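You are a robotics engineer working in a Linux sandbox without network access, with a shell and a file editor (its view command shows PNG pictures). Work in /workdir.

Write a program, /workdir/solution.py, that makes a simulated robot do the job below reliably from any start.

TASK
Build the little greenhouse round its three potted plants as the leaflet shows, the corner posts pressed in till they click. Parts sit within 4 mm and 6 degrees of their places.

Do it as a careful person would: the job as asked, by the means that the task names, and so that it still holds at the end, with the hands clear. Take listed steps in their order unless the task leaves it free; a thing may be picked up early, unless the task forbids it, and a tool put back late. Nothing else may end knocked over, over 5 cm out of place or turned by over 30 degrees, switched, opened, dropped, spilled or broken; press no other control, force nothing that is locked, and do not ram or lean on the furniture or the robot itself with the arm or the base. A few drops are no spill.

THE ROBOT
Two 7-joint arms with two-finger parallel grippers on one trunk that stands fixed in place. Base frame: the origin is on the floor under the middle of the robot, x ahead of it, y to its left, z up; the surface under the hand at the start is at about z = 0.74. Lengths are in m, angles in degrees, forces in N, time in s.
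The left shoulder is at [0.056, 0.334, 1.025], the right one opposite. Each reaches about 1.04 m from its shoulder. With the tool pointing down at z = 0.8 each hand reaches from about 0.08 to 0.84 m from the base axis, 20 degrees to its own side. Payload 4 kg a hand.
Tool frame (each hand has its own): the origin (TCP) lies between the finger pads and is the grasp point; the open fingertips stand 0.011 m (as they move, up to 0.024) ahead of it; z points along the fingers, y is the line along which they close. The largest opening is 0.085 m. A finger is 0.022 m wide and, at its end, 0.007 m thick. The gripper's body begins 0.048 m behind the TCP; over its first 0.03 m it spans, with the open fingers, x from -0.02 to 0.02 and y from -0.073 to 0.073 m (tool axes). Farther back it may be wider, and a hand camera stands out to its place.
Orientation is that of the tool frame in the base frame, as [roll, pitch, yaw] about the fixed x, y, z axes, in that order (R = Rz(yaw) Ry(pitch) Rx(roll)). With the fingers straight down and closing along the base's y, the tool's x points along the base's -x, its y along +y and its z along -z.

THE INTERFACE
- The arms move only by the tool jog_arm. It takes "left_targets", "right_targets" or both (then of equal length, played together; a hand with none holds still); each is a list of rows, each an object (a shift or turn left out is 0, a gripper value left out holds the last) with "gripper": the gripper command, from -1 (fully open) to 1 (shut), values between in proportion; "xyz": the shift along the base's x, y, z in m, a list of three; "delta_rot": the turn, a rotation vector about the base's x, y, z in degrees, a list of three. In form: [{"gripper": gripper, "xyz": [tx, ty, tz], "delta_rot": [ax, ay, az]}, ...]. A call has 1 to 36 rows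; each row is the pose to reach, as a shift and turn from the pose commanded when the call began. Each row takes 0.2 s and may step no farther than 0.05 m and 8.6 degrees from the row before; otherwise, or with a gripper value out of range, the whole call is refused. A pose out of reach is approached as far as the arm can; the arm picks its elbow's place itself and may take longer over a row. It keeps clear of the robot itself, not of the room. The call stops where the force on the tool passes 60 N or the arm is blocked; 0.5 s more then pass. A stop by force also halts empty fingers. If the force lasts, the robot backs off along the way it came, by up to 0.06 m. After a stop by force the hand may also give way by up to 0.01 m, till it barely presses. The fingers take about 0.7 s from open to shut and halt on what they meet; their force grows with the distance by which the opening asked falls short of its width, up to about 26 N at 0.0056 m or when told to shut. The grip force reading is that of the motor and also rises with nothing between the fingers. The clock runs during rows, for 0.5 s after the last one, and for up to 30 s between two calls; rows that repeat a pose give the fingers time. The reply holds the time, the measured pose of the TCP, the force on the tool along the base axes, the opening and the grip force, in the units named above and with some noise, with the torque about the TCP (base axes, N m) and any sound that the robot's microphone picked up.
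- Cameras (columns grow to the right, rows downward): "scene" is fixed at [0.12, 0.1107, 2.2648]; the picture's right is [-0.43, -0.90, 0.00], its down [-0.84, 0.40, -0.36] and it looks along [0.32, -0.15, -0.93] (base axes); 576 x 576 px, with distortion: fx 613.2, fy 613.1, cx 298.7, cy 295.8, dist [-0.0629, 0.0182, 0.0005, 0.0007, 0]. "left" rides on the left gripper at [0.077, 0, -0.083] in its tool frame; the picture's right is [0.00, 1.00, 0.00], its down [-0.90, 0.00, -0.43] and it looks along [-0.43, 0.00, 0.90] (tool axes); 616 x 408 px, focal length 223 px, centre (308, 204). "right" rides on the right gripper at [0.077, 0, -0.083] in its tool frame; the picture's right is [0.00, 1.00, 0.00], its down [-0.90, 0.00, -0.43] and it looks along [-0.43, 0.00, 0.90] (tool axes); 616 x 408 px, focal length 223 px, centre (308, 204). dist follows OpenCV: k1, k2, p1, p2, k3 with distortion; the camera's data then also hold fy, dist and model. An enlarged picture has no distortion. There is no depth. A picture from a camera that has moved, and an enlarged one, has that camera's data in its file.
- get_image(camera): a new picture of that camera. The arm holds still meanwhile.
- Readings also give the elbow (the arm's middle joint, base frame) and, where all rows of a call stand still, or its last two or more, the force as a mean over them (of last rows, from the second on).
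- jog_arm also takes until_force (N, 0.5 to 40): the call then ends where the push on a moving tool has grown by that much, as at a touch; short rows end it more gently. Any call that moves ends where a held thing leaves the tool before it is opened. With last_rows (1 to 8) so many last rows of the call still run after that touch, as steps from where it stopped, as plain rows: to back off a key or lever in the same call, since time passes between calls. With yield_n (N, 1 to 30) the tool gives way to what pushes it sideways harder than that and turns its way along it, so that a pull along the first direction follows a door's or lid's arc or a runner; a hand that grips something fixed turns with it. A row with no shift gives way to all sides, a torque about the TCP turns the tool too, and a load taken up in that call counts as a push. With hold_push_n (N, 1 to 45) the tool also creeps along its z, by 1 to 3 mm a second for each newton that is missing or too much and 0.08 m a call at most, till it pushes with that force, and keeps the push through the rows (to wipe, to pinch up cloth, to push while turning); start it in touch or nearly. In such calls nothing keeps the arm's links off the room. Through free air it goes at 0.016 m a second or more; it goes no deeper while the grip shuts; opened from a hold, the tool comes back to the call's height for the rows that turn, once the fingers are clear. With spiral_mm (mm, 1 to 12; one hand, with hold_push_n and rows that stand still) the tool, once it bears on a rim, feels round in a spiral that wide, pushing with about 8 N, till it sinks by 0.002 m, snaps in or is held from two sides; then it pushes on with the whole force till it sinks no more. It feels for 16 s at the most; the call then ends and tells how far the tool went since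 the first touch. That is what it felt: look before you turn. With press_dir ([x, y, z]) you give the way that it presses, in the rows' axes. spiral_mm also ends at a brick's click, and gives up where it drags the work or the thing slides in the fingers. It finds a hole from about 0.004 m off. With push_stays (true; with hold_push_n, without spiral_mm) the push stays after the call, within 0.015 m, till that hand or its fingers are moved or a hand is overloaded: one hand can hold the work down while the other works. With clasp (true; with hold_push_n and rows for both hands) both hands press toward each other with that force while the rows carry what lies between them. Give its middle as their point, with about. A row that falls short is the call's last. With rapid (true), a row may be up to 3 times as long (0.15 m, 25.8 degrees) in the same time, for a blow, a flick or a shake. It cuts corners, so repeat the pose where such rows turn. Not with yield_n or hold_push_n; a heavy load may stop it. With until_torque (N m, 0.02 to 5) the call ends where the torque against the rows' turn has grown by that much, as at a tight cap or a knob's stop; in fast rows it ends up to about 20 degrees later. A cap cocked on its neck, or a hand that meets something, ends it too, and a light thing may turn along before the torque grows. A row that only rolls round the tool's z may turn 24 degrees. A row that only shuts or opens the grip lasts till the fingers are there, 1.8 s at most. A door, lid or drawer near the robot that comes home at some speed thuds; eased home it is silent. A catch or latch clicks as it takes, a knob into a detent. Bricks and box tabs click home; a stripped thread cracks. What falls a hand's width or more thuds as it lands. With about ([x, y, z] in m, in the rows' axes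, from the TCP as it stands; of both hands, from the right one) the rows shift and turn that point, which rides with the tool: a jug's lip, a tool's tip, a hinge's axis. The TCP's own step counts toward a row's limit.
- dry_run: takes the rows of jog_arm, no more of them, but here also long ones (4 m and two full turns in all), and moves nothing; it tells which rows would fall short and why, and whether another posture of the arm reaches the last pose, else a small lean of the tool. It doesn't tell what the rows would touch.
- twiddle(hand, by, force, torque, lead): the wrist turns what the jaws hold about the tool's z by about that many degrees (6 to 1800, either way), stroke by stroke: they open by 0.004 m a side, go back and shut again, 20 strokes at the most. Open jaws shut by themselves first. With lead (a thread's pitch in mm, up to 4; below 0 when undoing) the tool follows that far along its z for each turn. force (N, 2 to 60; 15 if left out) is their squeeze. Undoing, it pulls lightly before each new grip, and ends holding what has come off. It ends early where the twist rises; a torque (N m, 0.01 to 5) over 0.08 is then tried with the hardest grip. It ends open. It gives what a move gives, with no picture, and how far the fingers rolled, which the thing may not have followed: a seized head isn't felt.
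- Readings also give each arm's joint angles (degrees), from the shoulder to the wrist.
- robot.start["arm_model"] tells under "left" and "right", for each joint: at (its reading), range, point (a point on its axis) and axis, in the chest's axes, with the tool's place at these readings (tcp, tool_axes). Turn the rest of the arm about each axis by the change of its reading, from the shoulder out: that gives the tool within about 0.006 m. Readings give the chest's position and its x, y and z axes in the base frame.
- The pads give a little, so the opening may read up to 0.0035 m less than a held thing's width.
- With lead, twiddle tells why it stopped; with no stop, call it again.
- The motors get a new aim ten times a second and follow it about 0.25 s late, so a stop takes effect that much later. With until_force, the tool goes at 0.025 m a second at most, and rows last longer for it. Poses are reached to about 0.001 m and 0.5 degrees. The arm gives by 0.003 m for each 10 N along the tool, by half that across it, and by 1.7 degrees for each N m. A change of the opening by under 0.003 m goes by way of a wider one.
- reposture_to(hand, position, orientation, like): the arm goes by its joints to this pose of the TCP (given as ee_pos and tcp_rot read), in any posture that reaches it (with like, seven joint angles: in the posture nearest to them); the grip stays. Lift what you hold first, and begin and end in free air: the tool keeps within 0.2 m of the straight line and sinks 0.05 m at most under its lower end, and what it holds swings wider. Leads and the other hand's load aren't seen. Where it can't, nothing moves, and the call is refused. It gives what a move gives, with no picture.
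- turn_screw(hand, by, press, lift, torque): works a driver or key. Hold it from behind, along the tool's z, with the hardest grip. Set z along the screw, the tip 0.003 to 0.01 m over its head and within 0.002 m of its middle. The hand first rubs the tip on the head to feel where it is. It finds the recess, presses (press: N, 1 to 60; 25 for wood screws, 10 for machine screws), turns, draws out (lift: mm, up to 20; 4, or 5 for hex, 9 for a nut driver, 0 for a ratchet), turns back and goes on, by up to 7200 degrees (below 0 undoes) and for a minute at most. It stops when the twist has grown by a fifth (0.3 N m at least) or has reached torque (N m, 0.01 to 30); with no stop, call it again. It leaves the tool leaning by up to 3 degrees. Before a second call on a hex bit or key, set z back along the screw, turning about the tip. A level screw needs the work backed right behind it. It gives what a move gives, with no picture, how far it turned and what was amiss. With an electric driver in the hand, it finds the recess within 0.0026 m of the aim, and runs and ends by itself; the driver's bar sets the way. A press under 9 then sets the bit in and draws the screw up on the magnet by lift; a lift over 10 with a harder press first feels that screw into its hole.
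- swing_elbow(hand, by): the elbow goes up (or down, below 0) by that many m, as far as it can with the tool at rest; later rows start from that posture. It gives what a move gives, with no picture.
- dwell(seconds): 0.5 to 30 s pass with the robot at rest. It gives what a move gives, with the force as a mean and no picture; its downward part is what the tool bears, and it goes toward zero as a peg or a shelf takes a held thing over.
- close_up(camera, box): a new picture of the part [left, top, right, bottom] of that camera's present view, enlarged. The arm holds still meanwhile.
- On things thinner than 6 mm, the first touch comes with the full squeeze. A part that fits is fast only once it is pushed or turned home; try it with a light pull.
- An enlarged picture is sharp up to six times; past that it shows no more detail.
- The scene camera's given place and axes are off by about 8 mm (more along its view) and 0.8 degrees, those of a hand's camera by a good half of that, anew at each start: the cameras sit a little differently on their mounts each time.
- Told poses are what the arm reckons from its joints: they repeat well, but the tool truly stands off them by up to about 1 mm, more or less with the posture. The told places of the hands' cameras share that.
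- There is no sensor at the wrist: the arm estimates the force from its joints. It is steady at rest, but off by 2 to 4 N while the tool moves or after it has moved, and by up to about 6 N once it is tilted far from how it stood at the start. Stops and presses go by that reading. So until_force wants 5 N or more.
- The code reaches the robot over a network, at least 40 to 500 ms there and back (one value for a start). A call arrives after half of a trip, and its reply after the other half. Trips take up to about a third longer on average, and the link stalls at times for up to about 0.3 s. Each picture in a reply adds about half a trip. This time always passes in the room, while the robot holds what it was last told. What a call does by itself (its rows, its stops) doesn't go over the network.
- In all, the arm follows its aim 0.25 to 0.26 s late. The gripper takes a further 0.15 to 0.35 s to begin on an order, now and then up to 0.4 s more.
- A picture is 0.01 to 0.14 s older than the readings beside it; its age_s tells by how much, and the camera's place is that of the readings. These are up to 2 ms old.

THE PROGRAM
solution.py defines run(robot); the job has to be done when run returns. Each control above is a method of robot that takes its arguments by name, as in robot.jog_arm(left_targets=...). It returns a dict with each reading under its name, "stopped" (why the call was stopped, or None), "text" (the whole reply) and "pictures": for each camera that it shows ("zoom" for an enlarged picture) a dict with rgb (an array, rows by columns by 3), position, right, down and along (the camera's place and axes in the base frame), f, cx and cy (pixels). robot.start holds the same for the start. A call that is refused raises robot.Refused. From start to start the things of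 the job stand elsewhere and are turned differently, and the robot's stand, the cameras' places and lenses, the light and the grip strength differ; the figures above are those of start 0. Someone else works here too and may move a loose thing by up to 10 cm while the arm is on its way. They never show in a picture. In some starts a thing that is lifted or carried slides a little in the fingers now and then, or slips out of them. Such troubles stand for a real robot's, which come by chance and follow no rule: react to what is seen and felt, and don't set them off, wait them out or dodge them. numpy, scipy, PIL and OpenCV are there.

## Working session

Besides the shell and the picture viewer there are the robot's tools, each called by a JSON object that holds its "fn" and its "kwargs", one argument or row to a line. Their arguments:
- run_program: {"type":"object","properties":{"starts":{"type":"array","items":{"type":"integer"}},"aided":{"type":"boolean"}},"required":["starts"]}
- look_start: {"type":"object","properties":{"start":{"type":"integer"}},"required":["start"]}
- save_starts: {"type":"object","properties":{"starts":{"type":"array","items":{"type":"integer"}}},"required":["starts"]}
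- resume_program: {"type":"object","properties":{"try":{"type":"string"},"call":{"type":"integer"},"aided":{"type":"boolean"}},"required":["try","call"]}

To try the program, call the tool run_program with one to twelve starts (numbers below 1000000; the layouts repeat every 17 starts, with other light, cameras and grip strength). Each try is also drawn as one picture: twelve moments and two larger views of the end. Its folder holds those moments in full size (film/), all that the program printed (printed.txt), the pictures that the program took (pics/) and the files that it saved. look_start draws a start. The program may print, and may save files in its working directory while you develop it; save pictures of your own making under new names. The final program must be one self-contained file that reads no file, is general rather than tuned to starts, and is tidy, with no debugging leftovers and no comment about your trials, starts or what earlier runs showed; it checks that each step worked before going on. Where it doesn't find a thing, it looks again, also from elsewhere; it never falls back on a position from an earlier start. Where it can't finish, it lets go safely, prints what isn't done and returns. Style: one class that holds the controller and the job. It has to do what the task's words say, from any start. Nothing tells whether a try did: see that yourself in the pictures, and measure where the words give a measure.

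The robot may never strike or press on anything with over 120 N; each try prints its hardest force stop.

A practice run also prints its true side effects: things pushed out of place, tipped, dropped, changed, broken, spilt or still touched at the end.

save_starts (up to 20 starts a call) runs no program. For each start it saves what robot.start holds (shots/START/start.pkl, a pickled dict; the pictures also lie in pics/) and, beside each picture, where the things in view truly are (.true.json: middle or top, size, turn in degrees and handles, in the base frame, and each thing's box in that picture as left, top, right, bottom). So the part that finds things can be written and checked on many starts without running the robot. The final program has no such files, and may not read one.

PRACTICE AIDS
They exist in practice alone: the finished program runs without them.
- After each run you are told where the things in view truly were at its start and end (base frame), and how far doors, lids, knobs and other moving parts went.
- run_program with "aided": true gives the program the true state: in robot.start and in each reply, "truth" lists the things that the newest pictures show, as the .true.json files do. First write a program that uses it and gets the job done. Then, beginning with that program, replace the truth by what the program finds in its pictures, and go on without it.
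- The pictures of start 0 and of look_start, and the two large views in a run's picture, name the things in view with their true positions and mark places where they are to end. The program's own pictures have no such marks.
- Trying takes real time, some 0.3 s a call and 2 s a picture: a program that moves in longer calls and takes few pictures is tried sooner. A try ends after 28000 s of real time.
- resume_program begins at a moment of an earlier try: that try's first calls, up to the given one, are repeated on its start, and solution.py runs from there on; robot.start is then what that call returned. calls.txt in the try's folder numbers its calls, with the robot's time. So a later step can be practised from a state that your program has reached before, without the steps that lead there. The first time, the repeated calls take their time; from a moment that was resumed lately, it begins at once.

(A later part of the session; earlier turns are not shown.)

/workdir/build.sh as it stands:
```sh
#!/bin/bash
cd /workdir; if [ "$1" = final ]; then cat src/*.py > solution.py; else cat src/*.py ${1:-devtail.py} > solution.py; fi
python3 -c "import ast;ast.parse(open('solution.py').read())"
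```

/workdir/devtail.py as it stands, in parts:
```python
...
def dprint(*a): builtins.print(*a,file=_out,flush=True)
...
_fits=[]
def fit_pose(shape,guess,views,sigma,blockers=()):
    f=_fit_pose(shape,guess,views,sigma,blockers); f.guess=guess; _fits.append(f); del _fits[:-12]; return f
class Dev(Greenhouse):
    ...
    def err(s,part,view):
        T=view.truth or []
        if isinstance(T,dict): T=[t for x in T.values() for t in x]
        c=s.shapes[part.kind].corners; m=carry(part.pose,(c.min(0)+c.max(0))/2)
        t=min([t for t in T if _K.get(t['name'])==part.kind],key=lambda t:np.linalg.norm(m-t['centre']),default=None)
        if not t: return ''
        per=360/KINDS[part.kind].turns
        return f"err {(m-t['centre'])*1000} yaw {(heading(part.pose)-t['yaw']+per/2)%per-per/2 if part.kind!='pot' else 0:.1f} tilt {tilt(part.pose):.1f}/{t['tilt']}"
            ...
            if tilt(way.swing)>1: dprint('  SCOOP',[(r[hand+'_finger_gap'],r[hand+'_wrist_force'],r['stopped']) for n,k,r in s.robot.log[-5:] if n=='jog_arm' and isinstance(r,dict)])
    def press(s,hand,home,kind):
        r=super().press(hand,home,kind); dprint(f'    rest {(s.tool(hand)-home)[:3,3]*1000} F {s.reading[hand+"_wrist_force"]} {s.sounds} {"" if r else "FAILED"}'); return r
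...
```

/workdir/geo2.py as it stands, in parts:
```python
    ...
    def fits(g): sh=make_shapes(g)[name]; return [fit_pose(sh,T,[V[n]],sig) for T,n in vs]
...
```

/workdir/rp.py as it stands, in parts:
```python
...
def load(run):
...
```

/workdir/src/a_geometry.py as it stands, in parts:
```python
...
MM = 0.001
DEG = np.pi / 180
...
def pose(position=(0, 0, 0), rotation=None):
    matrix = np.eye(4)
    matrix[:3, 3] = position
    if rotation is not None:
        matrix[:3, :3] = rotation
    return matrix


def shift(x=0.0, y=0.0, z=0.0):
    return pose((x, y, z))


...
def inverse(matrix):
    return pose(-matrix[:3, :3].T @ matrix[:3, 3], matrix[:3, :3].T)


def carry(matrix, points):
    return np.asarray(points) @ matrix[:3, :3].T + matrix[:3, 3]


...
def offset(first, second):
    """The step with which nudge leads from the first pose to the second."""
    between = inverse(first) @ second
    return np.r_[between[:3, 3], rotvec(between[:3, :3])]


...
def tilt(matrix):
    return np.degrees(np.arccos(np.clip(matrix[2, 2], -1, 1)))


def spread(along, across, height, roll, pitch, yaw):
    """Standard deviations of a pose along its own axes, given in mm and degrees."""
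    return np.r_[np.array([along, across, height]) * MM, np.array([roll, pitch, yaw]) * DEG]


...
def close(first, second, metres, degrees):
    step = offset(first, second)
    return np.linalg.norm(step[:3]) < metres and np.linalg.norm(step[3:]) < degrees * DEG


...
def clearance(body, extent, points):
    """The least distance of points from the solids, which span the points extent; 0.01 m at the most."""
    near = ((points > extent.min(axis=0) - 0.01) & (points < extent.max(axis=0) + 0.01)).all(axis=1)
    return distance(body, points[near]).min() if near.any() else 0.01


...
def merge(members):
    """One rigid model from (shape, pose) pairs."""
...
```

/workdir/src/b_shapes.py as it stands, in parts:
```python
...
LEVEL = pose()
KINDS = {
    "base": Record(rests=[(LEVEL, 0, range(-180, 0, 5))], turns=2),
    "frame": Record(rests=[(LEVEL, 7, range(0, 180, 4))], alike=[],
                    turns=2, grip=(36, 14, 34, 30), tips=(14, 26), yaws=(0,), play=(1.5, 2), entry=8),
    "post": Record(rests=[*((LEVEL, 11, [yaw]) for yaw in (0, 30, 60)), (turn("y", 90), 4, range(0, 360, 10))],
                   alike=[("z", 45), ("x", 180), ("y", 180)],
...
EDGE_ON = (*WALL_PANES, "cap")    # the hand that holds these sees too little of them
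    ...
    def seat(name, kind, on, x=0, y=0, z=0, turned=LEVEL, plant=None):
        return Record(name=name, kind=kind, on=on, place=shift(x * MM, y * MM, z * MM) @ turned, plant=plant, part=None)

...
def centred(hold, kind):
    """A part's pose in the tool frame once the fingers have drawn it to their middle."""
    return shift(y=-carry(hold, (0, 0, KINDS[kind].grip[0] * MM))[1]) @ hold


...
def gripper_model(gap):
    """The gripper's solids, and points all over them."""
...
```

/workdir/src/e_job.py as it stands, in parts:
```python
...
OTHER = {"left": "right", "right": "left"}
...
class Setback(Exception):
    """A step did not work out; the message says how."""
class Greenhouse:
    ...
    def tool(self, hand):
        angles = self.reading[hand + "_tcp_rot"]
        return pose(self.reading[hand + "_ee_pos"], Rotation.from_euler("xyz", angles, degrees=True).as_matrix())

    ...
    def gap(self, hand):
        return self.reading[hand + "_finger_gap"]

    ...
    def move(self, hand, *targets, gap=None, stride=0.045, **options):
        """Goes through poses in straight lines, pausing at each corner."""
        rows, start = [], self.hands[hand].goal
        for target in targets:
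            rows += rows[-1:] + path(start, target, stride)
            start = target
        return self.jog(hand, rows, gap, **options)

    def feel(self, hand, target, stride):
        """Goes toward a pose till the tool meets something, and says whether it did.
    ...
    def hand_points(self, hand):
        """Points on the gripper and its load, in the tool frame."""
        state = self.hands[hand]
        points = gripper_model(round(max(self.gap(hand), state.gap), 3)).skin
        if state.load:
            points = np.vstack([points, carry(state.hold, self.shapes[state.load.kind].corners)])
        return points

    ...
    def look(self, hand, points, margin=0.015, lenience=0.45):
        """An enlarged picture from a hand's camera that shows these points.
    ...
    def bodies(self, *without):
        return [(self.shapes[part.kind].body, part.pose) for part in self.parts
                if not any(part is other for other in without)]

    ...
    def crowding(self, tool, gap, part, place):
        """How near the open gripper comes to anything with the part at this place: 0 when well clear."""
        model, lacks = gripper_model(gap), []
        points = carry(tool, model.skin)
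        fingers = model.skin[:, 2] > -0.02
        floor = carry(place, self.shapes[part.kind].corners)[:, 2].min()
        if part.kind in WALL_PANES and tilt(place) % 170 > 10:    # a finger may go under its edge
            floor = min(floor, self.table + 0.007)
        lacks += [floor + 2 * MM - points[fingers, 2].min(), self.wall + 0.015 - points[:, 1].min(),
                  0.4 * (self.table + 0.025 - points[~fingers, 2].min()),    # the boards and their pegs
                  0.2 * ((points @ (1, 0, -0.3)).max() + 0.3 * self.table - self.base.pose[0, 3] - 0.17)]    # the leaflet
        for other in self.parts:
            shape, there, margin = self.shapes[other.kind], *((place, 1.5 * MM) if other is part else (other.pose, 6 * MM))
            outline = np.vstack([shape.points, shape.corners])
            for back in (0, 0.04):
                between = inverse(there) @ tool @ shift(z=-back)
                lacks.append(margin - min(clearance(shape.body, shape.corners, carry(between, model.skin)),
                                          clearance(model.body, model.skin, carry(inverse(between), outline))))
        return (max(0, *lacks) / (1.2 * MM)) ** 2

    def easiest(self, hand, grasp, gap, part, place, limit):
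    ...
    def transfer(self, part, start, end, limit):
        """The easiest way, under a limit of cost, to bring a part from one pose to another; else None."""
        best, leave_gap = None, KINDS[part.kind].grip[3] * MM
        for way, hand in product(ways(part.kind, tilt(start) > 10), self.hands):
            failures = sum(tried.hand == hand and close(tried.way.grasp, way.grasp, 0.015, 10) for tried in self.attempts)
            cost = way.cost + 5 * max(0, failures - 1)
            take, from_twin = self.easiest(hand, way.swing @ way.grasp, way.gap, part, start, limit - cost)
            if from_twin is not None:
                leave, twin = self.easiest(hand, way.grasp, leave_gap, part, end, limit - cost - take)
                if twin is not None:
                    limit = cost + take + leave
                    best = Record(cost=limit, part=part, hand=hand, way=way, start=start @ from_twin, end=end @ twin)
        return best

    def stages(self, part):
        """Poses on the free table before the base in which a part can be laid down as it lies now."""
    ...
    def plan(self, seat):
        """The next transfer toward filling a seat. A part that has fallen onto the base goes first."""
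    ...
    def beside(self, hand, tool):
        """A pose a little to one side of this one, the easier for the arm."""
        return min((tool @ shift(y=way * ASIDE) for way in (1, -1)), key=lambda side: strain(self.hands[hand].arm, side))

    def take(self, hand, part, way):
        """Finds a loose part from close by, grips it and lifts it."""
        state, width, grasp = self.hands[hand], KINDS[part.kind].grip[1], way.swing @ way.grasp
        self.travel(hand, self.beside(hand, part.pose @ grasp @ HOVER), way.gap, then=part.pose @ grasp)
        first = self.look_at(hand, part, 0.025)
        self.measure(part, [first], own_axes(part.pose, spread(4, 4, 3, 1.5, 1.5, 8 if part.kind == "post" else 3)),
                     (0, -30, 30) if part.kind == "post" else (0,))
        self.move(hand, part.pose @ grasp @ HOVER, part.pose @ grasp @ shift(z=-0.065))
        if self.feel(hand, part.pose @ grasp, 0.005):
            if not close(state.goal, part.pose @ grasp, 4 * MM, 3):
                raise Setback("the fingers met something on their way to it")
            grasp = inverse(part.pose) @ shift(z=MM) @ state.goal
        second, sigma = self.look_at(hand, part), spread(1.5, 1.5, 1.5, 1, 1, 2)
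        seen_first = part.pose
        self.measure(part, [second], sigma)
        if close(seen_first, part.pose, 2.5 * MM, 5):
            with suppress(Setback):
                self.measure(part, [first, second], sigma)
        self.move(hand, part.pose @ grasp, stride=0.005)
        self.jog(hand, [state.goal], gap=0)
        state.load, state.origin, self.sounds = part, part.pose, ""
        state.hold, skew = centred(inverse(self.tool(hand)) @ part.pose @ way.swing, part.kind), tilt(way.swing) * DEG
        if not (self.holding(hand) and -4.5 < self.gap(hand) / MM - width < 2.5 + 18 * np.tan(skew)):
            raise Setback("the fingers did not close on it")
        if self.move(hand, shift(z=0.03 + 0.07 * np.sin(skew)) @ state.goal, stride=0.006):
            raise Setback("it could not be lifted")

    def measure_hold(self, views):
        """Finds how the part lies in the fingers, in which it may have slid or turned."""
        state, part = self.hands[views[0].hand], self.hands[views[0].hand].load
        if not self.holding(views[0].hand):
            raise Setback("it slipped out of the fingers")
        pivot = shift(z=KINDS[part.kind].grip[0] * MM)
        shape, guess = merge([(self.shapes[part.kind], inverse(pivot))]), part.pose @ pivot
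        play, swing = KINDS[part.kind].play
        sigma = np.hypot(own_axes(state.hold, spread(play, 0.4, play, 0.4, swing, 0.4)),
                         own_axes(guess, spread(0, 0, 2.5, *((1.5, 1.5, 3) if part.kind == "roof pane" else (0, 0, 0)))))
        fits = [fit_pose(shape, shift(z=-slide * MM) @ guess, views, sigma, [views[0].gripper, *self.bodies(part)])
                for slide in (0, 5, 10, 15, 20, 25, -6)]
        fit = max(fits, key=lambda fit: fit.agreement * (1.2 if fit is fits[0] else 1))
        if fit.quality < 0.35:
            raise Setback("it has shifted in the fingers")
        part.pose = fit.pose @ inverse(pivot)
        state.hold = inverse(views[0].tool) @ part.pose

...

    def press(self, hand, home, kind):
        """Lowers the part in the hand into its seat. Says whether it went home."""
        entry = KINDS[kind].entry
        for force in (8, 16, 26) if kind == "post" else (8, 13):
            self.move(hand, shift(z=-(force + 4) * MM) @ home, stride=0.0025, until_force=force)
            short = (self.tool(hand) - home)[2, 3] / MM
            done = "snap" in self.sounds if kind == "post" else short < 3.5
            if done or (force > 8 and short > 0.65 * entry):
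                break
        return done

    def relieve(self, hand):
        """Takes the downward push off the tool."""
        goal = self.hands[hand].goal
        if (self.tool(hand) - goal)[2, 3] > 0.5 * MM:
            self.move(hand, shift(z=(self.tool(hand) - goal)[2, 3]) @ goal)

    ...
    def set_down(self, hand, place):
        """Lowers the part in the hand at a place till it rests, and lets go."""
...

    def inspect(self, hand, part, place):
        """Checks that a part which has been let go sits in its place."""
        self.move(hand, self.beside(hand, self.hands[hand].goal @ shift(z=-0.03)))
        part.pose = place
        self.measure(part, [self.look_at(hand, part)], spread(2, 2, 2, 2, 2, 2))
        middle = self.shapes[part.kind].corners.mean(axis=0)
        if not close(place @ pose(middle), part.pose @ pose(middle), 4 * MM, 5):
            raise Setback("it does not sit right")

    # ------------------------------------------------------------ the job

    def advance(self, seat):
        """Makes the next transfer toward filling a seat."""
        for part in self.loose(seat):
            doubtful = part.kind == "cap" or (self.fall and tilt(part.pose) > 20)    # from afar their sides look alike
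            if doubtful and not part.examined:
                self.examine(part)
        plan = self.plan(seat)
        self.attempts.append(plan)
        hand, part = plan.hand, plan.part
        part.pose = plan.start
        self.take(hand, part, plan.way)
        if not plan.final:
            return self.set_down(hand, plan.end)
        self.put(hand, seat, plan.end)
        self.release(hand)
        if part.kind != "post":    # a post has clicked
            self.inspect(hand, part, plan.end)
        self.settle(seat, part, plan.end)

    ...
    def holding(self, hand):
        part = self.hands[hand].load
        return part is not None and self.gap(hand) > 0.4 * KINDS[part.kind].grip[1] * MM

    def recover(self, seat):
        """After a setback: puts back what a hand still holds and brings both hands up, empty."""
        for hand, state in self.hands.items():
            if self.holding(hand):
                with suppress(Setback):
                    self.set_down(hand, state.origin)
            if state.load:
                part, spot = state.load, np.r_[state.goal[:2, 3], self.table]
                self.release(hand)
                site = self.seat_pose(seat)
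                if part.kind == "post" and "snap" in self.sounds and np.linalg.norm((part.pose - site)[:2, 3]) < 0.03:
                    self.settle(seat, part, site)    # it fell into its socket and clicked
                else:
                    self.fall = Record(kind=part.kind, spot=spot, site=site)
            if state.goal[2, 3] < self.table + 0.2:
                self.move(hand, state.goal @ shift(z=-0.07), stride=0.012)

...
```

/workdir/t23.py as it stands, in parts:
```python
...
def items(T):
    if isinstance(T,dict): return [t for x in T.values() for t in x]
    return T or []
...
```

```bash
cd /workdir && python3 - <<'E'
import pickle,numpy as np,glob,collections
G=collections.defaultdict(list)
for d in sorted(glob.glob('runs/01[5679]_*')):
    st,log=pickle.load(open(d+'/log.pkl','rb'))
    for i,(n,k,r) in enumerate(log[:-1]):
        for h in ('left','right'):
            T=k.get(h+'_targets')
            if n=='jog_arm' and T and len(T)==1 and T[0]['gripper']==1 and isinstance(log[i-1][2],dict) and log[i-1][1].get(h+'_targets',[{'gripper':1}])[-1]['gripper']<1:
                g0=r[h+'_finger_gap']*1000; g1=log[i+1][2][h+'_finger_gap']*1000
                w=min((3,8,14,18,46),key=lambda w:abs(w-1-g1)); G[w].append((g0-w,g1-w))
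for w,v in sorted(G.items()):
    v=np.array(v); print(w,len(v),np.percentile(v[:,0],[0,2,50,98,100]).round(1),np.percentile(v[:,1],[0,2,50,98,100]).round(1))
E
grep -n "def aim" -B2 -A22 src/e_job.py | head -5; grep -n "def fit_pose" -A48 src/c_vision.py
```

```text
3 114 [-0.4 -0.4 -0.2  0.3 11.1] [-3.  -0.4 -0.2  0.   0.2]
8 15 [-0.9 -0.7  0.1  0.2  0.2] [-2.4 -1.8  0.1  0.2  0.2]
14 50 [-0.5 -0.4  0.   0.1  0.1] [-0.5 -0.4  0.   0.1  0.1]
18 161 [-0.1 -0.1  0.   0.2  0.2] [-0.1 -0.1  0.   0.2  0.2]
46 122 [-1.4 -1.3 -0.8 -0.4 -0.4] [-1.4 -1.3 -0.8 -0.4 -0.4]
599-        state.hold = inverse(views[0].tool) @ part.pose
600-
601:    def aim(self, hand, seat, place):
602-        """Looks at the part in the hand and at its seat. Gives the tool's pose that brings them together."""
603-        state, part = self.hands[hand], self.hands[hand].load
150:def fit_pose(shape, guess, views, sigma, blockers=()):
151-    """Fits a model to pictures. Gives its pose, the share of its outline found, and how all its edges agree.
152-
153-    Among several pictures each may shift a little, since the cameras' told poses do not quite agree.
154-    """
155-    place = search_pose(shape, guess, views, sigma, blockers)
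156-    prior = np.r_[sigma, np.repeat([view.focal * (2e-3 if len(views) > 1 else 1e-6) for view in views], 2)]
157-    shifts = np.zeros((len(views), 2))
158-    for reach in (5, 4, 3, 2, 2):
159-        matches = [match_edges(shape, place, Record(**{**vars(view), "centre": view.centre + moved}), blockers, reach)
160-                   for view, moved in zip(views, shifts)]
161-        jacobian, found, weight, outline, points = (np.concatenate([getattr(m, key) for m in matches])
162-                                                    for key in ("jacobian", "offset", "weight", "outline", "points"))
163-        jacobian = np.c_[jacobian, block_diag(*[m.normals for m in matches])]
164-        step, drift = np.zeros(len(prior)), np.r_[offset(guess, place), shifts.ravel()]
165-        for _ in range(4):
166-            trust = weight / (1 + ((found - jacobian @ step) / (0.3 * reach)) ** 2) ** 2
167-            information = jacobian.T @ (jacobian * trust[:, None]) + np.diag(prior ** -2.0)
168-            step = np.linalg.solve(information, jacobian.T @ (trust * found) - drift / prior ** 2)
169-        place, shifts = nudge(place, step[:6]), shifts + step[6:].reshape(-1, 2)
170-    miss = np.abs(found - jacobian @ step)
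171-    hit = ((miss < 1.2) & (weight > 0.1))[outline]
172-    facing, ahead = unit(jacobian[outline, :3]) ** 2, points[outline, :2] > 0
173-    sides = np.c_[facing[:, :2] * ahead, facing[:, :2] * ~ahead, facing[:, 2]]
174-    weakest = ((hit @ sides + 2) / (sides.sum(axis=0) + 3)).min()
175-    return Record(pose=place, quality=min(hit.sum() / max(len(hit), 20), 0.15 + 1.2 * weakest),
176-                  agreement=weight @ np.exp(-miss ** 2) / max(len(miss), 20), matches=matches)
177-
178-
179-def cover(view, shape, place):
180-    """Marks the pixels that a model takes up as no longer clear."""
181-    for corners in shape.solids:
182-        outline = cv2.convexHull(np.rint(project(view, carry(place, corners))).astype(np.int32))
183-        cv2.fillConvexPoly(view.clear, outline, 0)
184-
185-
186-def colour_maps(views, colour):
187-    """Each view with a picture of two layers: its share of a colour, and where it is clear."""
188-    return [(view, np.dstack([colour_share(view.image, colour) * view.clear, view.clear]).astype(np.float32))
189-            for view in views]
190-
191-
192-def colour_at(maps, points):
193-    """The mean share of the colour at these points."""
194-    total = sum(sample(image, pixels[None])[0] * in_picture(view, pixels)[:, None]
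195-                for view, image in maps for pixels in [project(view, points)])
196-    return np.mean(total[:, 0] / np.maximum(total[:, 1], 1))
197-
198-
```

```bash
cd /workdir && python3 - <<'E'
p='src/e_job.py'; s=open(p).read()
def rep(a,b):
    global s
    assert s.count(a)==1,(s.count(a),a); s=s.replace(a,b)
rep('''        """How near the open gripper comes to anything with the part at this place: 0 when well clear."""
        model, lacks = gripper_model(gap), []
        points = carry(tool, model.skin)
        fingers = model.skin[:, 2] > -0.02
''','''        """How near the gripper comes to anything with the part at this place: 0 when well clear."""
        opened, shut, lacks = gripper_model(gap), gripper_model(KINDS[part.kind].grip[1] * MM), []
        points = carry(tool, opened.skin)
        fingers = opened.skin[:, 2] > -0.02
''')
rep('''            for back in (0, 0.04):
''','''            for model, back in ((opened, 0), (opened, 0.04), (shut, 0))[:2 if other is part else 3]:
''')
rep('''            failures = sum(tried.hand == hand and close(tried.way.grasp, way.grasp, 0.015, 10) for tried in self.attempts)
            cost = way.cost + 5 * max(0, failures - 1)
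''','''            failures = sum(tried.hand == hand and close(tried.way.swing @ tried.way.grasp, way.swing @ way.grasp, 0.015, 14)
                           for tried in self.attempts)
            cost = way.cost + (5 * max(0, failures - 1) if way.swing is LEVEL else 12 * failures)
''')
rep('''        state.load, state.origin, self.sounds = part, part.pose, ""
        state.hold, skew = centred(inverse(self.tool(hand)) @ part.pose @ way.swing, part.kind), tilt(way.swing) * DEG
''','''        state.load, state.origin, self.sounds = part, part.pose @ way.swing, ""
        state.hold, skew = centred(inverse(self.tool(hand)) @ state.origin, part.kind), tilt(way.swing) * DEG
''')
rep('''            raise Setback("it could not be lifted")
''','''            raise Setback("it could not be lifted")
        if self.gap(hand) / MM > width + 1.8:
            raise Setback("it lies askew in the fingers, or something came along with it")
''')
old=s[s.index('    def aim(self, hand, seat, place):'):s.index('    def press(')]
rep(old,'''    def sight(self, hand, seat, points):
        """Pictures of points at a seat, and the motion from where the seat is thought to be to where they show it."""
        views = [self.look(name, points, 0.03) for name in (hand, OTHER[hand])[:1 + (seat.kind in EDGE_ON)]]
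        support = next(other for other in self.parts if other.kind == seat.on)
        fixed = [support] + [other for other in self.parts if other.placed and other.kind == "post" and seat.on == "base"]
        site = merge([(self.shapes[other.kind], inverse(support.pose) @ other.pose) for other in fixed])
        seen = []
        for view, sigma in zip(views, (spread(1, 1, 0.7, 0.15, 0.15, 0.3), spread(2, 2, 2, 0.15, 0.15, 0.3))):
            fit = fit_pose(site, support.pose, [view], sigma, [views[0].gripper, *self.bodies(*fixed)])
            seen.append(fit.pose if fit.quality > 0.3 else support.pose)
            view.camera = seen[0] @ inverse(seen[-1]) @ view.camera    # so that both cameras agree on the seat
        return views, seen[0] @ inverse(support.pose)

    def aim(self, hand, seat, place):
        """Looks at the part in the hand and at its seat. Gives the tool's pose that brings them together."""
        state, part = self.hands[hand], self.hands[hand].load
        part.pose, corners = state.goal @ state.hold, self.shapes[part.kind].corners
        views, error = self.sight(hand, seat, np.vstack([carry(part.pose, corners), carry(place, corners)]))
        part.pose = views[0].tool @ state.hold
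        self.measure_hold(views)
        return error @ place @ inverse(state.hold)

''')
old=s[s.index('    def inspect(self, hand, part, place):'):s.index('    # ------------------------------------------------------------ the job')]
rep(old,'''    def inspect(self, hand, seat, part, place):
        """Checks that a part which has been let go sits in its place, and no higher."""
        self.move(hand, self.beside(hand, self.hands[hand].goal @ shift(z=-0.03)))
        part.pose, corners = place, self.shapes[part.kind].corners
        views, error = self.sight(hand, seat, carry(place, corners))
        place, middle = error @ place, pose(corners.mean(axis=0))
        fit = likeliest([self.fit(part, shift(z=rise * MM) @ place, views, spread(2, 2, 2, 2, 2, 2)) for rise in (0, 7)])
        part.pose = fit.pose
        if fit.quality < 0.35 or not close(place @ middle, fit.pose @ middle, 4 * MM, 5):
            raise Setback("it does not sit right")

''')
rep('''        fits = [fit_pose(shape, shift(z=-slide * MM) @ guess, views, sigma, [views[0].gripper, *self.bodies(part)])
                for slide in (0, 5, 10, 15, 20, 25, -6)]
        fit = max(fits, key=lambda fit: fit.agreement * (1.2 if fit is fits[0] else 1))
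''','''        fit = likeliest([fit_pose(shape, shift(z=-slide * MM) @ guess, views, sigma, [views[0].gripper, *self.bodies(part)])
                         for slide in (0, 5, 10, 15, 20, 25, -6)])
''')
rep("self.inspect(hand, part, plan.end)","self.inspect(hand, seat, part, plan.end)")
old=s[s.index('    def recover(self, seat):'):s.index('            if state.load:\n                part, spot = state.load')]
rep(old,'''    def put_away(self, hand):
        """Sets down what a hand holds: where it came from, else on the free table; failing that, lowers it where it is."""
        state, part = self.hands[hand], self.hands[hand].load
        part.pose = state.goal @ state.hold
        for place in [state.origin, *self.stages(part)][:3]:
            with suppress(Setback):
                if self.holding(hand):
                    self.set_down(hand, place)
        if self.holding(hand):
            self.feel(hand, shift(z=self.table - state.goal[2, 3]) @ state.goal, 0.005)
            self.relieve(hand)

    def recover(self, seat):
        """After a setback: puts away what a hand still holds and brings both hands up, empty."""
        for hand, state in self.hands.items():
            if self.holding(hand):
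                self.put_away(hand)
''')
open(p,'w').write(s)
p='src/c_vision.py'; s=open(p).read()
rep('''def cover(view, shape, place):''','''def likeliest(fits):
    """The fit whose edges agree best; the first is the expected one and has to be clearly beaten."""
    return max(fits, key=lambda fit: fit.agreement * (1.2 if fit is fits[0] else 1))


def cover(view, shape, place):''')
open(p,'w').write(s)
p='devtail.py'; s=open(p).read()
rep("    def press(s,hand,home,kind):","""    def sight(s,hand,seat,points):
        s.seen=super().sight(hand,seat,points); return s.seen
    def inspect(s,hand,seat,part,place):
        try: super().inspect(hand,seat,part,place)
        finally:
            m=pose(s.shapes[part.kind].corners.mean(0)); V=s.seen[0]
            dprint(f'  inspect #{V[0].call} {part.kind} n{len(V)} q',[round(f.quality*100) for f in _fits[-2:]],'a',[round(f.agreement*100) for f in _fits[-2:]],'off',offset(s.seen[1]@place@m,part.pose@m)*_S,s.err(part,V[0]))
    def press(s,hand,home,kind):""")
open(p,'w').write(s)
E
./build.sh && python3 t51.py | cut -c1-150 | awk '{print $1,$4,$5,$8,$9,$10,$11}' | tr '\n' ';'; cat t9.py | head -40
```

```text
0 short t92 right 27 skew 45;1 short t99 NONE 3s  ;2 long t76 left 68 skew 20;3 short t90 NONE 2s  ;4 short t90 right 15 skew 33;5 long t162 left 58 skew 57;6 long     ;7 short t113 right 9 skew 33;8 long t142 right 2 skew 0;9 long t95 left 13 skew 57;10 short t110 left 15 skew 33;11 short t103 left 15 skew 45;12 long t130 left 17 skew 57;13 long t130 left 17 skew 57;14 short t90 left 30 skew 33;15 short t88 left 25 skew 33;16 long t95 NONE 3s  ;17 long t95 NONE 3s  ;18 short t33 left 11 skew 20;19 short t90 right 14 skew 20;20 long t89 NONE 3s  ;21 long t90 NONE 3s  ;22 long t76 right 21 skew 57;23 long t92 left 19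 skew 57;24 long t88 left 11 skew 45;25 short t90 left 34 skew 57;26 short t90 left 62 skew 57;27 long t111 left 15 skew 57;# offline planner test on true layouts
from t3 import *
def world(s):
    start=pickle.load(open(f'shots/{s}/start.pkl','rb')); g=Greenhouse(Record(start=start)); L=layout(s)
    post=np.mean([t['centre'] for t in L if t['name']=='corner post'],0)
    bx=round((post[0]-.108-.575)/.05)*.05+.575; by=round((post[1]-.295+.015)/.05)*.05-.015
    g.base=Record(kind='base',pose=shift(bx,by,.762)@turn('z',-90),placed=True,plant=None); g.parts=[g.base]; g.set_wall(by-.625)
    for t in L:
        k=KIND.get(t['name'])
        if k and k!='base':
            c=g.shapes[k].corners; mid=(c.min(0)+c.max(0))/2; R=turn('z',t['yaw'])
            if t['tilt']>30: R=R@(turn('y',80.3) if k=='pot' else turn('x',49))
            g.parts.append(Record(kind=k,pose=pose(t['centre'])@R@pose(-mid),placed=False,plant=t['name'][7:] if k=='pot' else None))
    f=f'v/parts{s}.pkl'
    if os.path.exists(f):
        for k,T,pl in pickle.load(open(f,'rb')):
            for p in g.parts:
                if p.kind==k and p.plant==pl and tilt(T)>30: p.pose=T
    return g
def one(s):
    g=world(s); out=[]; t=time.time()
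    for seat in g.seats:
      while not seat.part:
        try: p=g.plan(seat)
        except Setback as e:
            out.append(f'{seat.name}: FAIL'); p=Record(part=[q for q in g.parts if q.kind==seat.kind and not q.placed and q.plant==seat.plant][0],end=g.seat_pose(seat),final=True)
        else:
            a,b=p.start@p.grasp,p.end@p.grasp
            if p.cost>6 or not p.final or tilt(p.start)>20: out.append(f"{seat.name} {p.hand[0].upper()}{p.cost:.0f}({tilt(p.grasp@DOWN):.0f}) y{swing_and_yaw(a)[1]:.0f}>{swing_and_yaw(b)[1]:.0f} t{tilt(a@DOWN):.0f}>{tilt(b@DOWN):.0f}"+('' if p.final else f' STAGE {p.end[:3,3]}')+';')
        p.part.pose=p.end
        if p.final: p.part.placed=True; seat.part=p.part
    return f'{s} {g.base.pose[:2,3]} {time.time()-t:.0f}s '+' '.join(out)
if __name__=='__main__':
    from multiprocessing import Pool
    for r in Pool(2).imap(one,[int(a) for a in sys.argv[1:]] or range(17)): print(r,flush=True)
```

```bash
cd /workdir && python3 - <<'E'
p='src/e_job.py'; s=open(p).read()
def rep(a,b):
    global s
    assert s.count(a)==1,(s.count(a),a); s=s.replace(a,b)
old=s[s.index("        for other in self.parts:\n            shape, there, margin"):s.index("        return (max(0, *lacks)")]
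rep(old,'''        for other in self.parts:
            shape, there = self.shapes[other.kind], place if other is part else other.pose
            outline = np.vstack([shape.points, shape.corners])
            checks = [(opened, back, 1.5 if other is part else 6) for back in (0, 0.04)] + [(shut, 0, 2)] * (other is not part)
            for model, back, margin in checks:
                between = inverse(there) @ tool @ shift(z=-back)
                lacks.append(margin * MM - min(clearance(shape.body, shape.corners, carry(between, model.skin)),
                                               clearance(model.body, model.skin, carry(inverse(between), outline))))
''')
open(p,'w').write(s)
E
sed -i 's/p\.start@p\.grasp,p\.end@p\.grasp/p.start@p.way.grasp,p.end@p.way.grasp/; s/tilt(p\.grasp@DOWN)/tilt(p.way.grasp@DOWN)/' t9.py
./build.sh && python3 t51.py 2 5 14 15 25| cut -c1-150; python3 t9.py | cut -c1-330
```

```text
2 014_start68 296 long  t76 z[763. 786.] left 37 skew 20 lean 42 x -14 tool 65 crowd 4 3s
5 014_start69 251 long  t162 z[836. 748.] left 28 skew 20 lean 30 x -10 tool 30 crowd 17 2s
14 014_start73 163 short t90 z[764. 763.] left 19 skew 57 lean 15 x -25 tool 35 crowd 3 3s
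15 014_start73 207 short t88 z[761. 764.] left 16 skew 45 lean 15 x -25 tool 43 crowd 1 3s
25 017_start218 264 short t90 z[773. 774.] left 26 skew 57 lean 15 x -15 tool 36 crowd 0 2s
0 [ 0.675 -0.015] 5s far wall pane L8(45) y-90>-90 t45>45;
1 [ 0.625 -0.015] 6s potted white ghost plant R7(45) y86>90 t35>45; near roof pane R11(30) y-153>27 t30>15;
2 [ 0.575 -0.015] 4s 
3 [0.625 0.085] 4s 
4 [ 0.625 -0.015] 5s 
5 [0.575 0.085] 4s near roof pane R11(30) y-143>27 t30>15;
6 [0.625 0.085] 5s 
7 [ 0.625 -0.015] 5s 
8 [ 0.675 -0.015] 5s far wall pane L8(45) y-90>-90 t45>45;
9 [ 0.625 -0.015] 5s 
10 [0.625 0.085] 32s potted ruby houseleek R8(90) y-88>-43 t11>11 STAGE [0.454 0.004 0.757]; potted ruby houseleek R6(45) y-42>0 t35>45; near roof pane R2(22) y-28>-28 t22>22 STAGE [0.475 0.035 0.74 ]; ridge cap L7(12) y-72>-90 t49>12;
11 [0.575 0.085] 24s potted ruby houseleek R8(90) y-96>-51 t9>9 STAGE [0.408 0.158 0.758]; potted ruby houseleek R6(45) y-52>0 t36>45;
12 [ 0.675 -0.015] 52s potted golden sedum R8(90) y-99>-54 t10>10 STAGE [ 0.509 -0.091  0.757]; potted golden sedum R7(45) y-54>60 t35>45; far wall pane L8(45) y-90>-90 t45>45;
13 [0.575 0.035] 5s 
14 [0.625 0.135] 5s 
15 [0.675 0.085] 5s roof frame R9(30) y90>90 t30>30;
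16 [0.675 0.085] 5s roof frame R18(30) y86>90 t30>30;
```

```bash
cd /workdir && ./build.sh && mkdir -p bak/src020 && cp src/*.py bak/src020/
```

```text
(no output)
```

{"fn": "run_program", "kwargs": {
  "starts": [231,232,233,234,235,236,237,238],
  "aided": true
}}

```text
start 231: the program ran to its end; ended at 857 s after 532 calls; force stops 0; side effects: none; picture: runs/020_start231/film.png
truly, at the start (base frame, m): potted ruby houseleek middle [0.485, -0.389, 0.762], turned 167.0 degrees; potted white ghost plant middle [0.759, -0.013, 0.774], turned -166.0 degrees; potted golden sedum middle [0.659, -0.141, 0.783], turned -75.0 degrees; long wall pane middle [0.629, 0.38, 0.795], turned -90.0 degrees; long wall pane middle [0.679, 0.38, 0.795], turned -90.0 degrees; short wall pane middle [0.579, 0.45, 0.795], turned -90.0 degrees; short wall pane middle [0.579, 0.31, 0.795], turned -90.0 degrees; roof frame middle [0.752, -0.28, 0.771], turned -162.0 degrees; roof pane middle [0.515, 0.38, 0.766], turned -90.0 degrees; roof pane middle [0.499, -0.19, 0.758], turned -88.0 degrees; ridge cap middle [0.422, 0.253, 0.751], turned -77.0 degrees; corner post middle [0.733, 0.47, 0.809], turned -90.0 degrees; corner post middle [0.733, 0.41, 0.809], turned -90.0 degrees; corner post middle [0.733, 0.35, 0.809], turned -90.0 degrees; corner post middle [0.733, 0.29, 0.809], turned -90.0 degrees; greenhouse pane board middle [0.595, 0.38, 0.755], turned -90.0 degrees
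truly, at the end (base frame, m): potted ruby houseleek middle [0.625, 0.146, 0.795], turned -148.0 degrees; potted white ghost plant middle [0.625, 0.084, 0.796], turned -106.0 degrees; potted golden sedum middle [0.625, 0.025, 0.796], turned -15.0 degrees; long wall pane middle [0.68, 0.085, 0.808], turned 90.0 degrees; long wall pane middle [0.57, 0.084, 0.808], turned -90.0 degrees; short wall pane middle [0.624, 0.185, 0.808], turned 180.0 degrees; short wall pane middle [0.625, -0.015, 0.808], turned 179.0 degrees; roof frame middle [0.626, 0.085, 0.879], turned -90.0 degrees; roof pane middle [0.587, 0.085, 0.887], turned -90.0 degrees; roof pane middle [0.664, 0.087, 0.887], turned -90.0 degrees; ridge cap middle [0.625, 0.085, 0.904], turned 90.0 degrees; corner post middle [0.68, -0.015, 0.806], turned -90.0 degrees; corner post middle [0.57, -0.015, 0.806], turned -90.0 degrees; corner post middle [0.57, 0.185, 0.806], turned -90.0 degrees; corner post middle [0.68, 0.185, 0.806], turned -90.0 degrees; greenhouse roof board middle [0.622, -0.204, 0.748], turned -89.0 degrees
near roof pane: it is not where it was expected
The greenhouse is built.

start 232: the program ran to its end; ended at 850 s after 488 calls; force stops 0; side effects: none; picture: runs/020_start232/film.png
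truly, at the start (base frame, m): potted ruby houseleek middle [0.431, -0.379, 0.762], turned -4.0 degrees; potted white ghost plant middle [0.429, 0.024, 0.774], turned -146.0 degrees; potted golden sedum middle [0.385, -0.234, 0.783], turned 43.0 degrees; long wall pane middle [0.579, 0.38, 0.795], turned -90.0 degrees; long wall pane middle [0.629, 0.38, 0.795], turned -90.0 degrees; short wall pane middle [0.529, 0.45, 0.795], turned -90.0 degrees; short wall pane middle [0.529, 0.31, 0.795], turned -90.0 degrees; roof frame middle [0.626, -0.263, 0.771], turned 97.0 degrees; roof pane middle [0.465, 0.38, 0.766], turned -90.0 degrees; roof pane middle [0.51, -0.205, 0.766], turned -90.0 degrees; ridge cap middle [0.402, 0.38, 0.765], turned -90.0 degrees; corner post middle [0.683, 0.47, 0.809], turned -90.0 degrees; corner post middle [0.683, 0.41, 0.809], turned -90.0 degrees; corner post middle [0.683, 0.35, 0.809], turned -90.0 degrees; corner post middle [0.683, 0.29, 0.809], turned -90.0 degrees; greenhouse roof board middle [0.545, -0.205, 0.748], turned -90.0 degrees
truly, at the end (base frame, m): potted ruby houseleek middle [0.576, 0.145, 0.795], turned 101.0 degrees; potted white ghost plant middle [0.575, 0.085, 0.796], turned -86.0 degrees; potted golden sedum middle [0.574, 0.025, 0.796], turned 162.0 degrees; long wall pane middle [0.52, 0.085, 0.808], turned 90.0 degrees; long wall pane middle [0.63, 0.086, 0.808], turned -90.0 degrees; short wall pane middle [0.575, -0.015, 0.808], turned 0.0 degrees; short wall pane middle [0.576, 0.185, 0.808], turned 0.0 degrees; roof frame middle [0.575, 0.085, 0.879], turned -90.0 degrees; roof pane middle [0.537, 0.085, 0.887], turned -90.0 degrees; roof pane middle [0.613, 0.085, 0.887], turned -90.0 degrees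; ridge cap middle [0.575, 0.085, 0.904], turned 90.0 degrees; corner post middle [0.52, 0.185, 0.806], turned -90.0 degrees; corner post middle [0.52, -0.015, 0.806], turned -90.0 degrees; corner post middle [0.63, 0.185, 0.806], turned -90.0 degrees; corner post middle [0.63, -0.015, 0.806], turned -90.0 degrees; greenhouse roof board middle [0.545, -0.205, 0.748], turned -90.0 degrees
The greenhouse is built.

start 233: the program ran to its end; ended at 862 s after 465 calls; force stops 0; side effects: none; picture: runs/020_start233/film.png
truly, at the start (base frame, m): potted ruby houseleek middle [0.46, -0.173, 0.773], turned 149.0 degrees; potted white ghost plant middle [0.52, -0.302, 0.783], turned 54.0 degrees; potted golden sedum middle [0.576, -0.489, 0.762], turned 173.0 degrees; long wall pane middle [0.679, 0.28, 0.795], turned -90.0 degrees; long wall pane middle [0.729, 0.28, 0.795], turned -90.0 degrees; short wall pane middle [0.629, 0.35, 0.795], turned -90.0 degrees; short wall pane middle [0.629, 0.21, 0.795], turned -90.0 degrees; roof frame middle [0.747, -0.362, 0.771], turned 98.0 degrees; roof pane middle [0.565, 0.28, 0.766], turned -90.0 degrees; roof pane middle [0.61, -0.305, 0.766], turned -90.0 degrees; ridge cap middle [0.464, 0.348, 0.754], turned -88.0 degrees; corner post middle [0.783, 0.37, 0.809], turned -90.0 degrees; corner post middle [0.783, 0.31, 0.809], turned -90.0 degrees; corner post middle [0.783, 0.25, 0.809], turned -90.0 degrees; corner post middle [0.783, 0.19, 0.809], turned -90.0 degrees; greenhouse pane board middle [0.645, 0.28, 0.755], turned -90.0 degrees
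truly, at the end (base frame, m): potted ruby houseleek middle [0.675, 0.044, 0.795], turned 148.0 degrees; potted white ghost plant middle [0.675, -0.015, 0.796], turned 144.0 degrees; potted golden sedum middle [0.674, -0.075, 0.796], turned -19.0 degrees; long wall pane middle [0.73, -0.015, 0.808], turned -90.0 degrees; long wall pane middle [0.62, -0.015, 0.808], turned -90.0 degrees; short wall pane middle [0.676, -0.116, 0.808], turned 180.0 degrees; short wall pane middle [0.676, 0.085, 0.808], turned 0.0 degrees; roof frame middle [0.674, -0.015, 0.879], turned -90.0 degrees; roof pane middle [0.712, -0.017, 0.887], turned -90.0 degrees; roof pane middle [0.636, -0.015, 0.887], turned -90.0 degrees; ridge cap middle [0.674, -0.015, 0.904], turned -90.0 degrees; corner post middle [0.73, 0.085, 0.806], turned -90.0 degrees; corner post middle [0.62, -0.115, 0.806], turned -91.0 degrees; corner post middle [0.62, 0.085, 0.806], turned -90.0 degrees; corner post middle [0.73, -0.115, 0.806], turned -90.0 degrees; greenhouse roof board middle [0.645, -0.305, 0.748], turned -90.0 degrees
The greenhouse is built.

start 234: the program ran to its end; ended at 852 s after 460 calls; force stops 0; side effects: none; picture: runs/020_start234/film.png
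truly, at the start (base frame, m): potted ruby houseleek middle [0.395, -0.374, 0.782], turned 140.0 degrees; potted white ghost plant middle [0.425, -0.068, 0.774], turned -116.0 degrees; potted golden sedum middle [0.492, -0.408, 0.774], turned -2.0 degrees; long wall pane middle [0.579, 0.33, 0.795], turned -90.0 degrees; long wall pane middle [0.629, 0.33, 0.795], turned -90.0 degrees; short wall pane middle [0.529, 0.4, 0.795], turned -90.0 degrees; short wall pane middle [0.529, 0.26, 0.795], turned -90.0 degrees; roof frame middle [0.635, -0.255, 0.771], turned -90.0 degrees; roof pane middle [0.465, 0.33, 0.766], turned -90.0 degrees; roof pane middle [0.441, -0.236, 0.758], turned 175.0 degrees; ridge cap middle [0.403, 0.106, 0.754], turned -62.0 degrees; corner post middle [0.683, 0.42, 0.809], turned -90.0 degrees; corner post middle [0.683, 0.36, 0.809], turned -90.0 degrees; corner post middle [0.683, 0.3, 0.809], turned -90.0 degrees; corner post middle [0.683, 0.24, 0.809], turned -90.0 degrees; greenhouse roof board middle [0.545, -0.255, 0.748], turned -90.0 degrees
truly, at the end (base frame, m): potted ruby houseleek middle [0.576, 0.095, 0.795], turned -130.0 degrees; potted white ghost plant middle [0.575, 0.035, 0.796], turned -176.0 degrees; potted golden sedum middle [0.575, -0.025, 0.796], turned -2.0 degrees; long wall pane middle [0.63, 0.035, 0.808], turned 90.0 degrees; long wall pane middle [0.52, 0.034, 0.808], turned 90.0 degrees; short wall pane middle [0.576, -0.065, 0.808], turned 0.0 degrees; short wall pane middle [0.575, 0.135, 0.808], turned -179.0 degrees; roof frame middle [0.575, 0.035, 0.879], turned -90.0 degrees; roof pane middle [0.537, 0.035, 0.887], turned -90.0 degrees; roof pane middle [0.613, 0.036, 0.887], turned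 -90.0 degrees; ridge cap middle [0.575, 0.036, 0.904], turned 90.0 degrees; corner post middle [0.63, 0.135, 0.806], turned -90.0 degrees; corner post middle [0.52, -0.065, 0.806], turned -90.0 degrees; corner post middle [0.63, -0.065, 0.806], turned -90.0 degrees; corner post middle [0.52, 0.135, 0.806], turned -90.0 degrees; greenhouse roof board middle [0.545, -0.255, 0.748], turned -90.0 degrees
The greenhouse is built.

start 235: the program ran to its end; ended at 820 s after 453 calls; force stops 0; side effects: none; picture: runs/020_start235/film.png
truly, at the start (base frame, m): potted ruby houseleek middle [0.465, -0.379, 0.773], turned -62.0 degrees; potted white ghost plant middle [0.449, 0.205, 0.774], turned 138.0 degrees; potted golden sedum middle [0.483, 0.074, 0.774], turned -26.0 degrees; long wall pane middle [0.629, 0.43, 0.795], turned -90.0 degrees; long wall pane middle [0.679, 0.43, 0.795], turned -90.0 degrees; short wall pane middle [0.579, 0.5, 0.795], turned -90.0 degrees; short wall pane middle [0.579, 0.36, 0.795], turned -90.0 degrees; roof frame middle [0.758, -0.207, 0.771], turned -161.0 degrees; roof pane middle [0.515, 0.43, 0.766], turned -90.0 degrees; roof pane middle [0.516, -0.076, 0.764], turned 171.0 degrees; ridge cap middle [0.452, 0.43, 0.765], turned -90.0 degrees; corner post middle [0.733, 0.52, 0.809], turned -90.0 degrees; corner post middle [0.733, 0.46, 0.809], turned -90.0 degrees; corner post middle [0.733, 0.4, 0.809], turned -90.0 degrees; corner post middle [0.733, 0.34, 0.809], turned -90.0 degrees; greenhouse pane board middle [0.595, 0.43, 0.755], turned -90.0 degrees
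truly, at the end (base frame, m): potted ruby houseleek middle [0.626, 0.195, 0.795], turned 28.0 degrees; potted white ghost plant middle [0.626, 0.135, 0.796], turned -162.0 degrees; potted golden sedum middle [0.625, 0.075, 0.796], turned -86.0 degrees; long wall pane middle [0.681, 0.135, 0.808], turned 90.0 degrees; long wall pane middle [0.57, 0.135, 0.808], turned -90.0 degrees; short wall pane middle [0.625, 0.236, 0.808], turned 0.0 degrees; short wall pane middle [0.625, 0.035, 0.808], turned 0.0 degrees; roof frame middle [0.625, 0.135, 0.879], turned -90.0 degrees; roof pane middle [0.587, 0.136, 0.887], turned -90.0 degrees; roof pane middle [0.663, 0.137, 0.887], turned -90.0 degrees; ridge cap middle [0.625, 0.135, 0.904], turned -90.0 degrees; corner post middle [0.57, 0.035, 0.806], turned -90.0 degrees; corner post middle [0.57, 0.235, 0.806], turned -90.0 degrees; corner post middle [0.68, 0.235, 0.806], turned -90.0 degrees; corner post middle [0.68, 0.035, 0.806], turned -90.0 degrees; greenhouse roof board middle [0.607, -0.143, 0.748], turned -91.0 degrees
The greenhouse is built.

start 236: the program ran to its end; ended at 743 s after 416 calls; force stops 0; side effects: house roof1 on the floor; picture: runs/020_start236/film.png
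truly, at the start (base frame, m): potted ruby houseleek middle [0.524, -0.389, 0.773], turned 114.0 degrees; potted white ghost plant middle [0.464, 0.127, 0.774], turned 85.0 degrees; potted golden sedum middle [0.541, -0.289, 0.783], turned -114.0 degrees; long wall pane middle [0.679, 0.38, 0.795], turned -90.0 degrees; long wall pane middle [0.729, 0.38, 0.795], turned -90.0 degrees; short wall pane middle [0.629, 0.45, 0.795], turned -90.0 degrees; short wall pane middle [0.629, 0.31, 0.795], turned -90.0 degrees; roof frame middle [0.735, -0.205, 0.771], turned -90.0 degrees; roof pane middle [0.565, 0.38, 0.766], turned -90.0 degrees; roof pane middle [0.619, -0.278, 0.766], turned 93.0 degrees; ridge cap middle [0.502, 0.38, 0.765], turned -90.0 degrees; corner post middle [0.783, 0.47, 0.809], turned -90.0 degrees; corner post middle [0.783, 0.41, 0.809], turned -90.0 degrees; corner post middle [0.783, 0.35, 0.809], turned -90.0 degrees; corner post middle [0.783, 0.29, 0.809], turned -90.0 degrees; greenhouse roof board middle [0.645, -0.205, 0.748], turned -90.0 degrees
truly, at the end (base frame, m): potted ruby houseleek middle [0.674, 0.142, 0.795], turned -157.0 degrees; potted white ghost plant middle [0.675, 0.083, 0.796], turned 115.0 degrees; potted golden sedum middle [0.675, 0.024, 0.796], turned -24.0 degrees; long wall pane middle [0.683, 0.316, 0.809], turned -82.0 degrees; long wall pane middle [0.734, 0.304, 0.811], turned -80.0 degrees; short wall pane middle [0.623, 0.38, 0.803], turned -82.0 degrees; short wall pane middle [0.644, 0.234, 0.816], turned -82.0 degrees; roof frame middle [0.735, -0.205, 0.771], turned -90.0 degrees; roof pane middle [0.27, 0.112, 0.009], turned 161.0 degrees; roof pane middle [0.619, -0.278, 0.766], turned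 93.0 degrees; ridge cap middle [0.446, 0.304, 0.751], turned -69.0 degrees; corner post middle [0.62, -0.017, 0.806], turned 0.0 degrees; corner post middle [0.787, 0.309, 0.789], turned -82.0 degrees; corner post middle [0.73, -0.017, 0.806], turned -90.0 degrees; corner post middle [0.729, 0.183, 0.806], turned -90.0 degrees; greenhouse roof board middle [0.645, -0.205, 0.748], turned -90.0 degrees
near right post: it has shifted in the fingers
near left post: no hand can take it to its place
near left post: no hand can take it to its place
near left post: no hand can take it to its place
near left post: no hand can take it to its place
near left post: no hand can take it to its place
near left post: no hand can take it to its place
Not done: near left post, right wall pane, left wall pane, far wall pane, near wall pane, roof frame, far roof pane, near roof pane, ridge cap

start 237: the program ran to its end; ended at 763 s after 459 calls; force stops 0; side effects: none; picture: runs/020_start237/film.png
truly, at the start (base frame, m): potted ruby houseleek middle [0.539, -0.323, 0.782], turned -170.0 degrees; potted white ghost plant middle [0.509, 0.076, 0.774], turned 127.0 degrees; potted golden sedum middle [0.493, 0.0, 0.774], turned -98.0 degrees; long wall pane middle [0.679, 0.38, 0.795], turned -90.0 degrees; long wall pane middle [0.729, 0.38, 0.795], turned -90.0 degrees; short wall pane middle [0.629, 0.45, 0.795], turned -90.0 degrees; short wall pane middle [0.629, 0.31, 0.795], turned -90.0 degrees; roof frame middle [0.773, -0.233, 0.771], turned -94.0 degrees; roof pane middle [0.565, 0.38, 0.766], turned -90.0 degrees; roof pane middle [0.61, -0.205, 0.766], turned -90.0 degrees; ridge cap middle [0.502, 0.38, 0.765], turned -90.0 degrees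; corner post middle [0.783, 0.47, 0.809], turned -90.0 degrees; corner post middle [0.783, 0.41, 0.809], turned -90.0 degrees; corner post middle [0.783, 0.35, 0.809], turned -90.0 degrees; corner post middle [0.783, 0.29, 0.809], turned -90.0 degrees; greenhouse roof board middle [0.645, -0.205, 0.748], turned -90.0 degrees
truly, at the end (base frame, m): potted ruby houseleek middle [0.674, 0.145, 0.795], turned -79.0 degrees; potted white ghost plant middle [0.675, 0.085, 0.796], turned 157.0 degrees; potted golden sedum middle [0.674, 0.025, 0.796], turned -38.0 degrees; long wall pane middle [0.73, 0.084, 0.808], turned -90.0 degrees; long wall pane middle [0.62, 0.085, 0.808], turned -90.0 degrees; short wall pane middle [0.675, 0.185, 0.808], turned 0.0 degrees; short wall pane middle [0.676, -0.015, 0.808], turned 0.0 degrees; roof frame middle [0.675, 0.085, 0.879], turned -90.0 degrees; roof pane middle [0.713, 0.086, 0.887], turned -90.0 degrees; roof pane middle [0.637, 0.086, 0.887], turned -90.0 degrees; ridge cap middle [0.675, 0.085, 0.904], turned 90.0 degrees; corner post middle [0.73, -0.015, 0.806], turned -90.0 degrees; corner post middle [0.62, 0.185, 0.806], turned -90.0 degrees; corner post middle [0.62, -0.015, 0.806], turned -89.0 degrees; corner post middle [0.73, 0.185, 0.806], turned -90.0 degrees; greenhouse roof board middle [0.645, -0.205, 0.748], turned -90.0 degrees
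The greenhouse is built.

start 238: the program ran to its end; ended at 715 s after 452 calls; force stops 0; side effects: none; picture: runs/020_start238/film.png
truly, at the start (base frame, m): potted ruby houseleek middle [0.561, -0.459, 0.773], turned -71.0 degrees; potted white ghost plant middle [0.486, -0.224, 0.783], turned -126.0 degrees; potted golden sedum middle [0.528, -0.099, 0.774], turned -64.0 degrees; long wall pane middle [0.672, 0.286, 0.795], turned -90.0 degrees; long wall pane middle [0.722, 0.286, 0.795], turned -90.0 degrees; short wall pane middle [0.622, 0.356, 0.795], turned -90.0 degrees; short wall pane middle [0.623, 0.216, 0.795], turned -90.0 degrees; roof frame middle [0.779, -0.366, 0.771], turned -38.0 degrees; roof pane middle [0.552, 0.322, 0.766], turned -85.0 degrees; roof pane middle [0.61, -0.305, 0.766], turned -90.0 degrees; ridge cap middle [0.49, 0.053, 0.754], turned -88.0 degrees; corner post middle [0.776, 0.376, 0.809], turned -90.0 degrees; corner post middle [0.777, 0.316, 0.809], turned -90.0 degrees; corner post middle [0.777, 0.256, 0.809], turned -90.0 degrees; corner post middle [0.777, 0.196, 0.809], turned -90.0 degrees; greenhouse roof board middle [0.645, -0.305, 0.748], turned -90.0 degrees
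truly, at the end (base frame, m): potted ruby houseleek middle [0.675, 0.045, 0.795], turned -101.0 degrees; potted white ghost plant middle [0.675, -0.015, 0.796], turned -36.0 degrees; potted golden sedum middle [0.675, -0.074, 0.796], turned -124.0 degrees; long wall pane middle [0.73, -0.015, 0.808], turned -90.0 degrees; long wall pane middle [0.621, -0.015, 0.808], turned -90.0 degrees; short wall pane middle [0.676, 0.085, 0.808], turned 180.0 degrees; short wall pane middle [0.674, -0.115, 0.808], turned 0.0 degrees; roof frame middle [0.675, -0.015, 0.879], turned 90.0 degrees; roof pane middle [0.713, -0.016, 0.887], turned -90.0 degrees; roof pane middle [0.637, -0.015, 0.887], turned -90.0 degrees; ridge cap middle [0.675, -0.015, 0.904], turned -90.0 degrees; corner post middle [0.62, 0.085, 0.806], turned -90.0 degrees; corner post middle [0.73, 0.085, 0.806], turned -90.0 degrees; corner post middle [0.62, -0.115, 0.806], turned -90.0 degrees; corner post middle [0.73, -0.115, 0.806], turned -90.0 degrees; greenhouse roof board middle [0.645, -0.305, 0.748], turned -90.0 degrees
The greenhouse is built.
```

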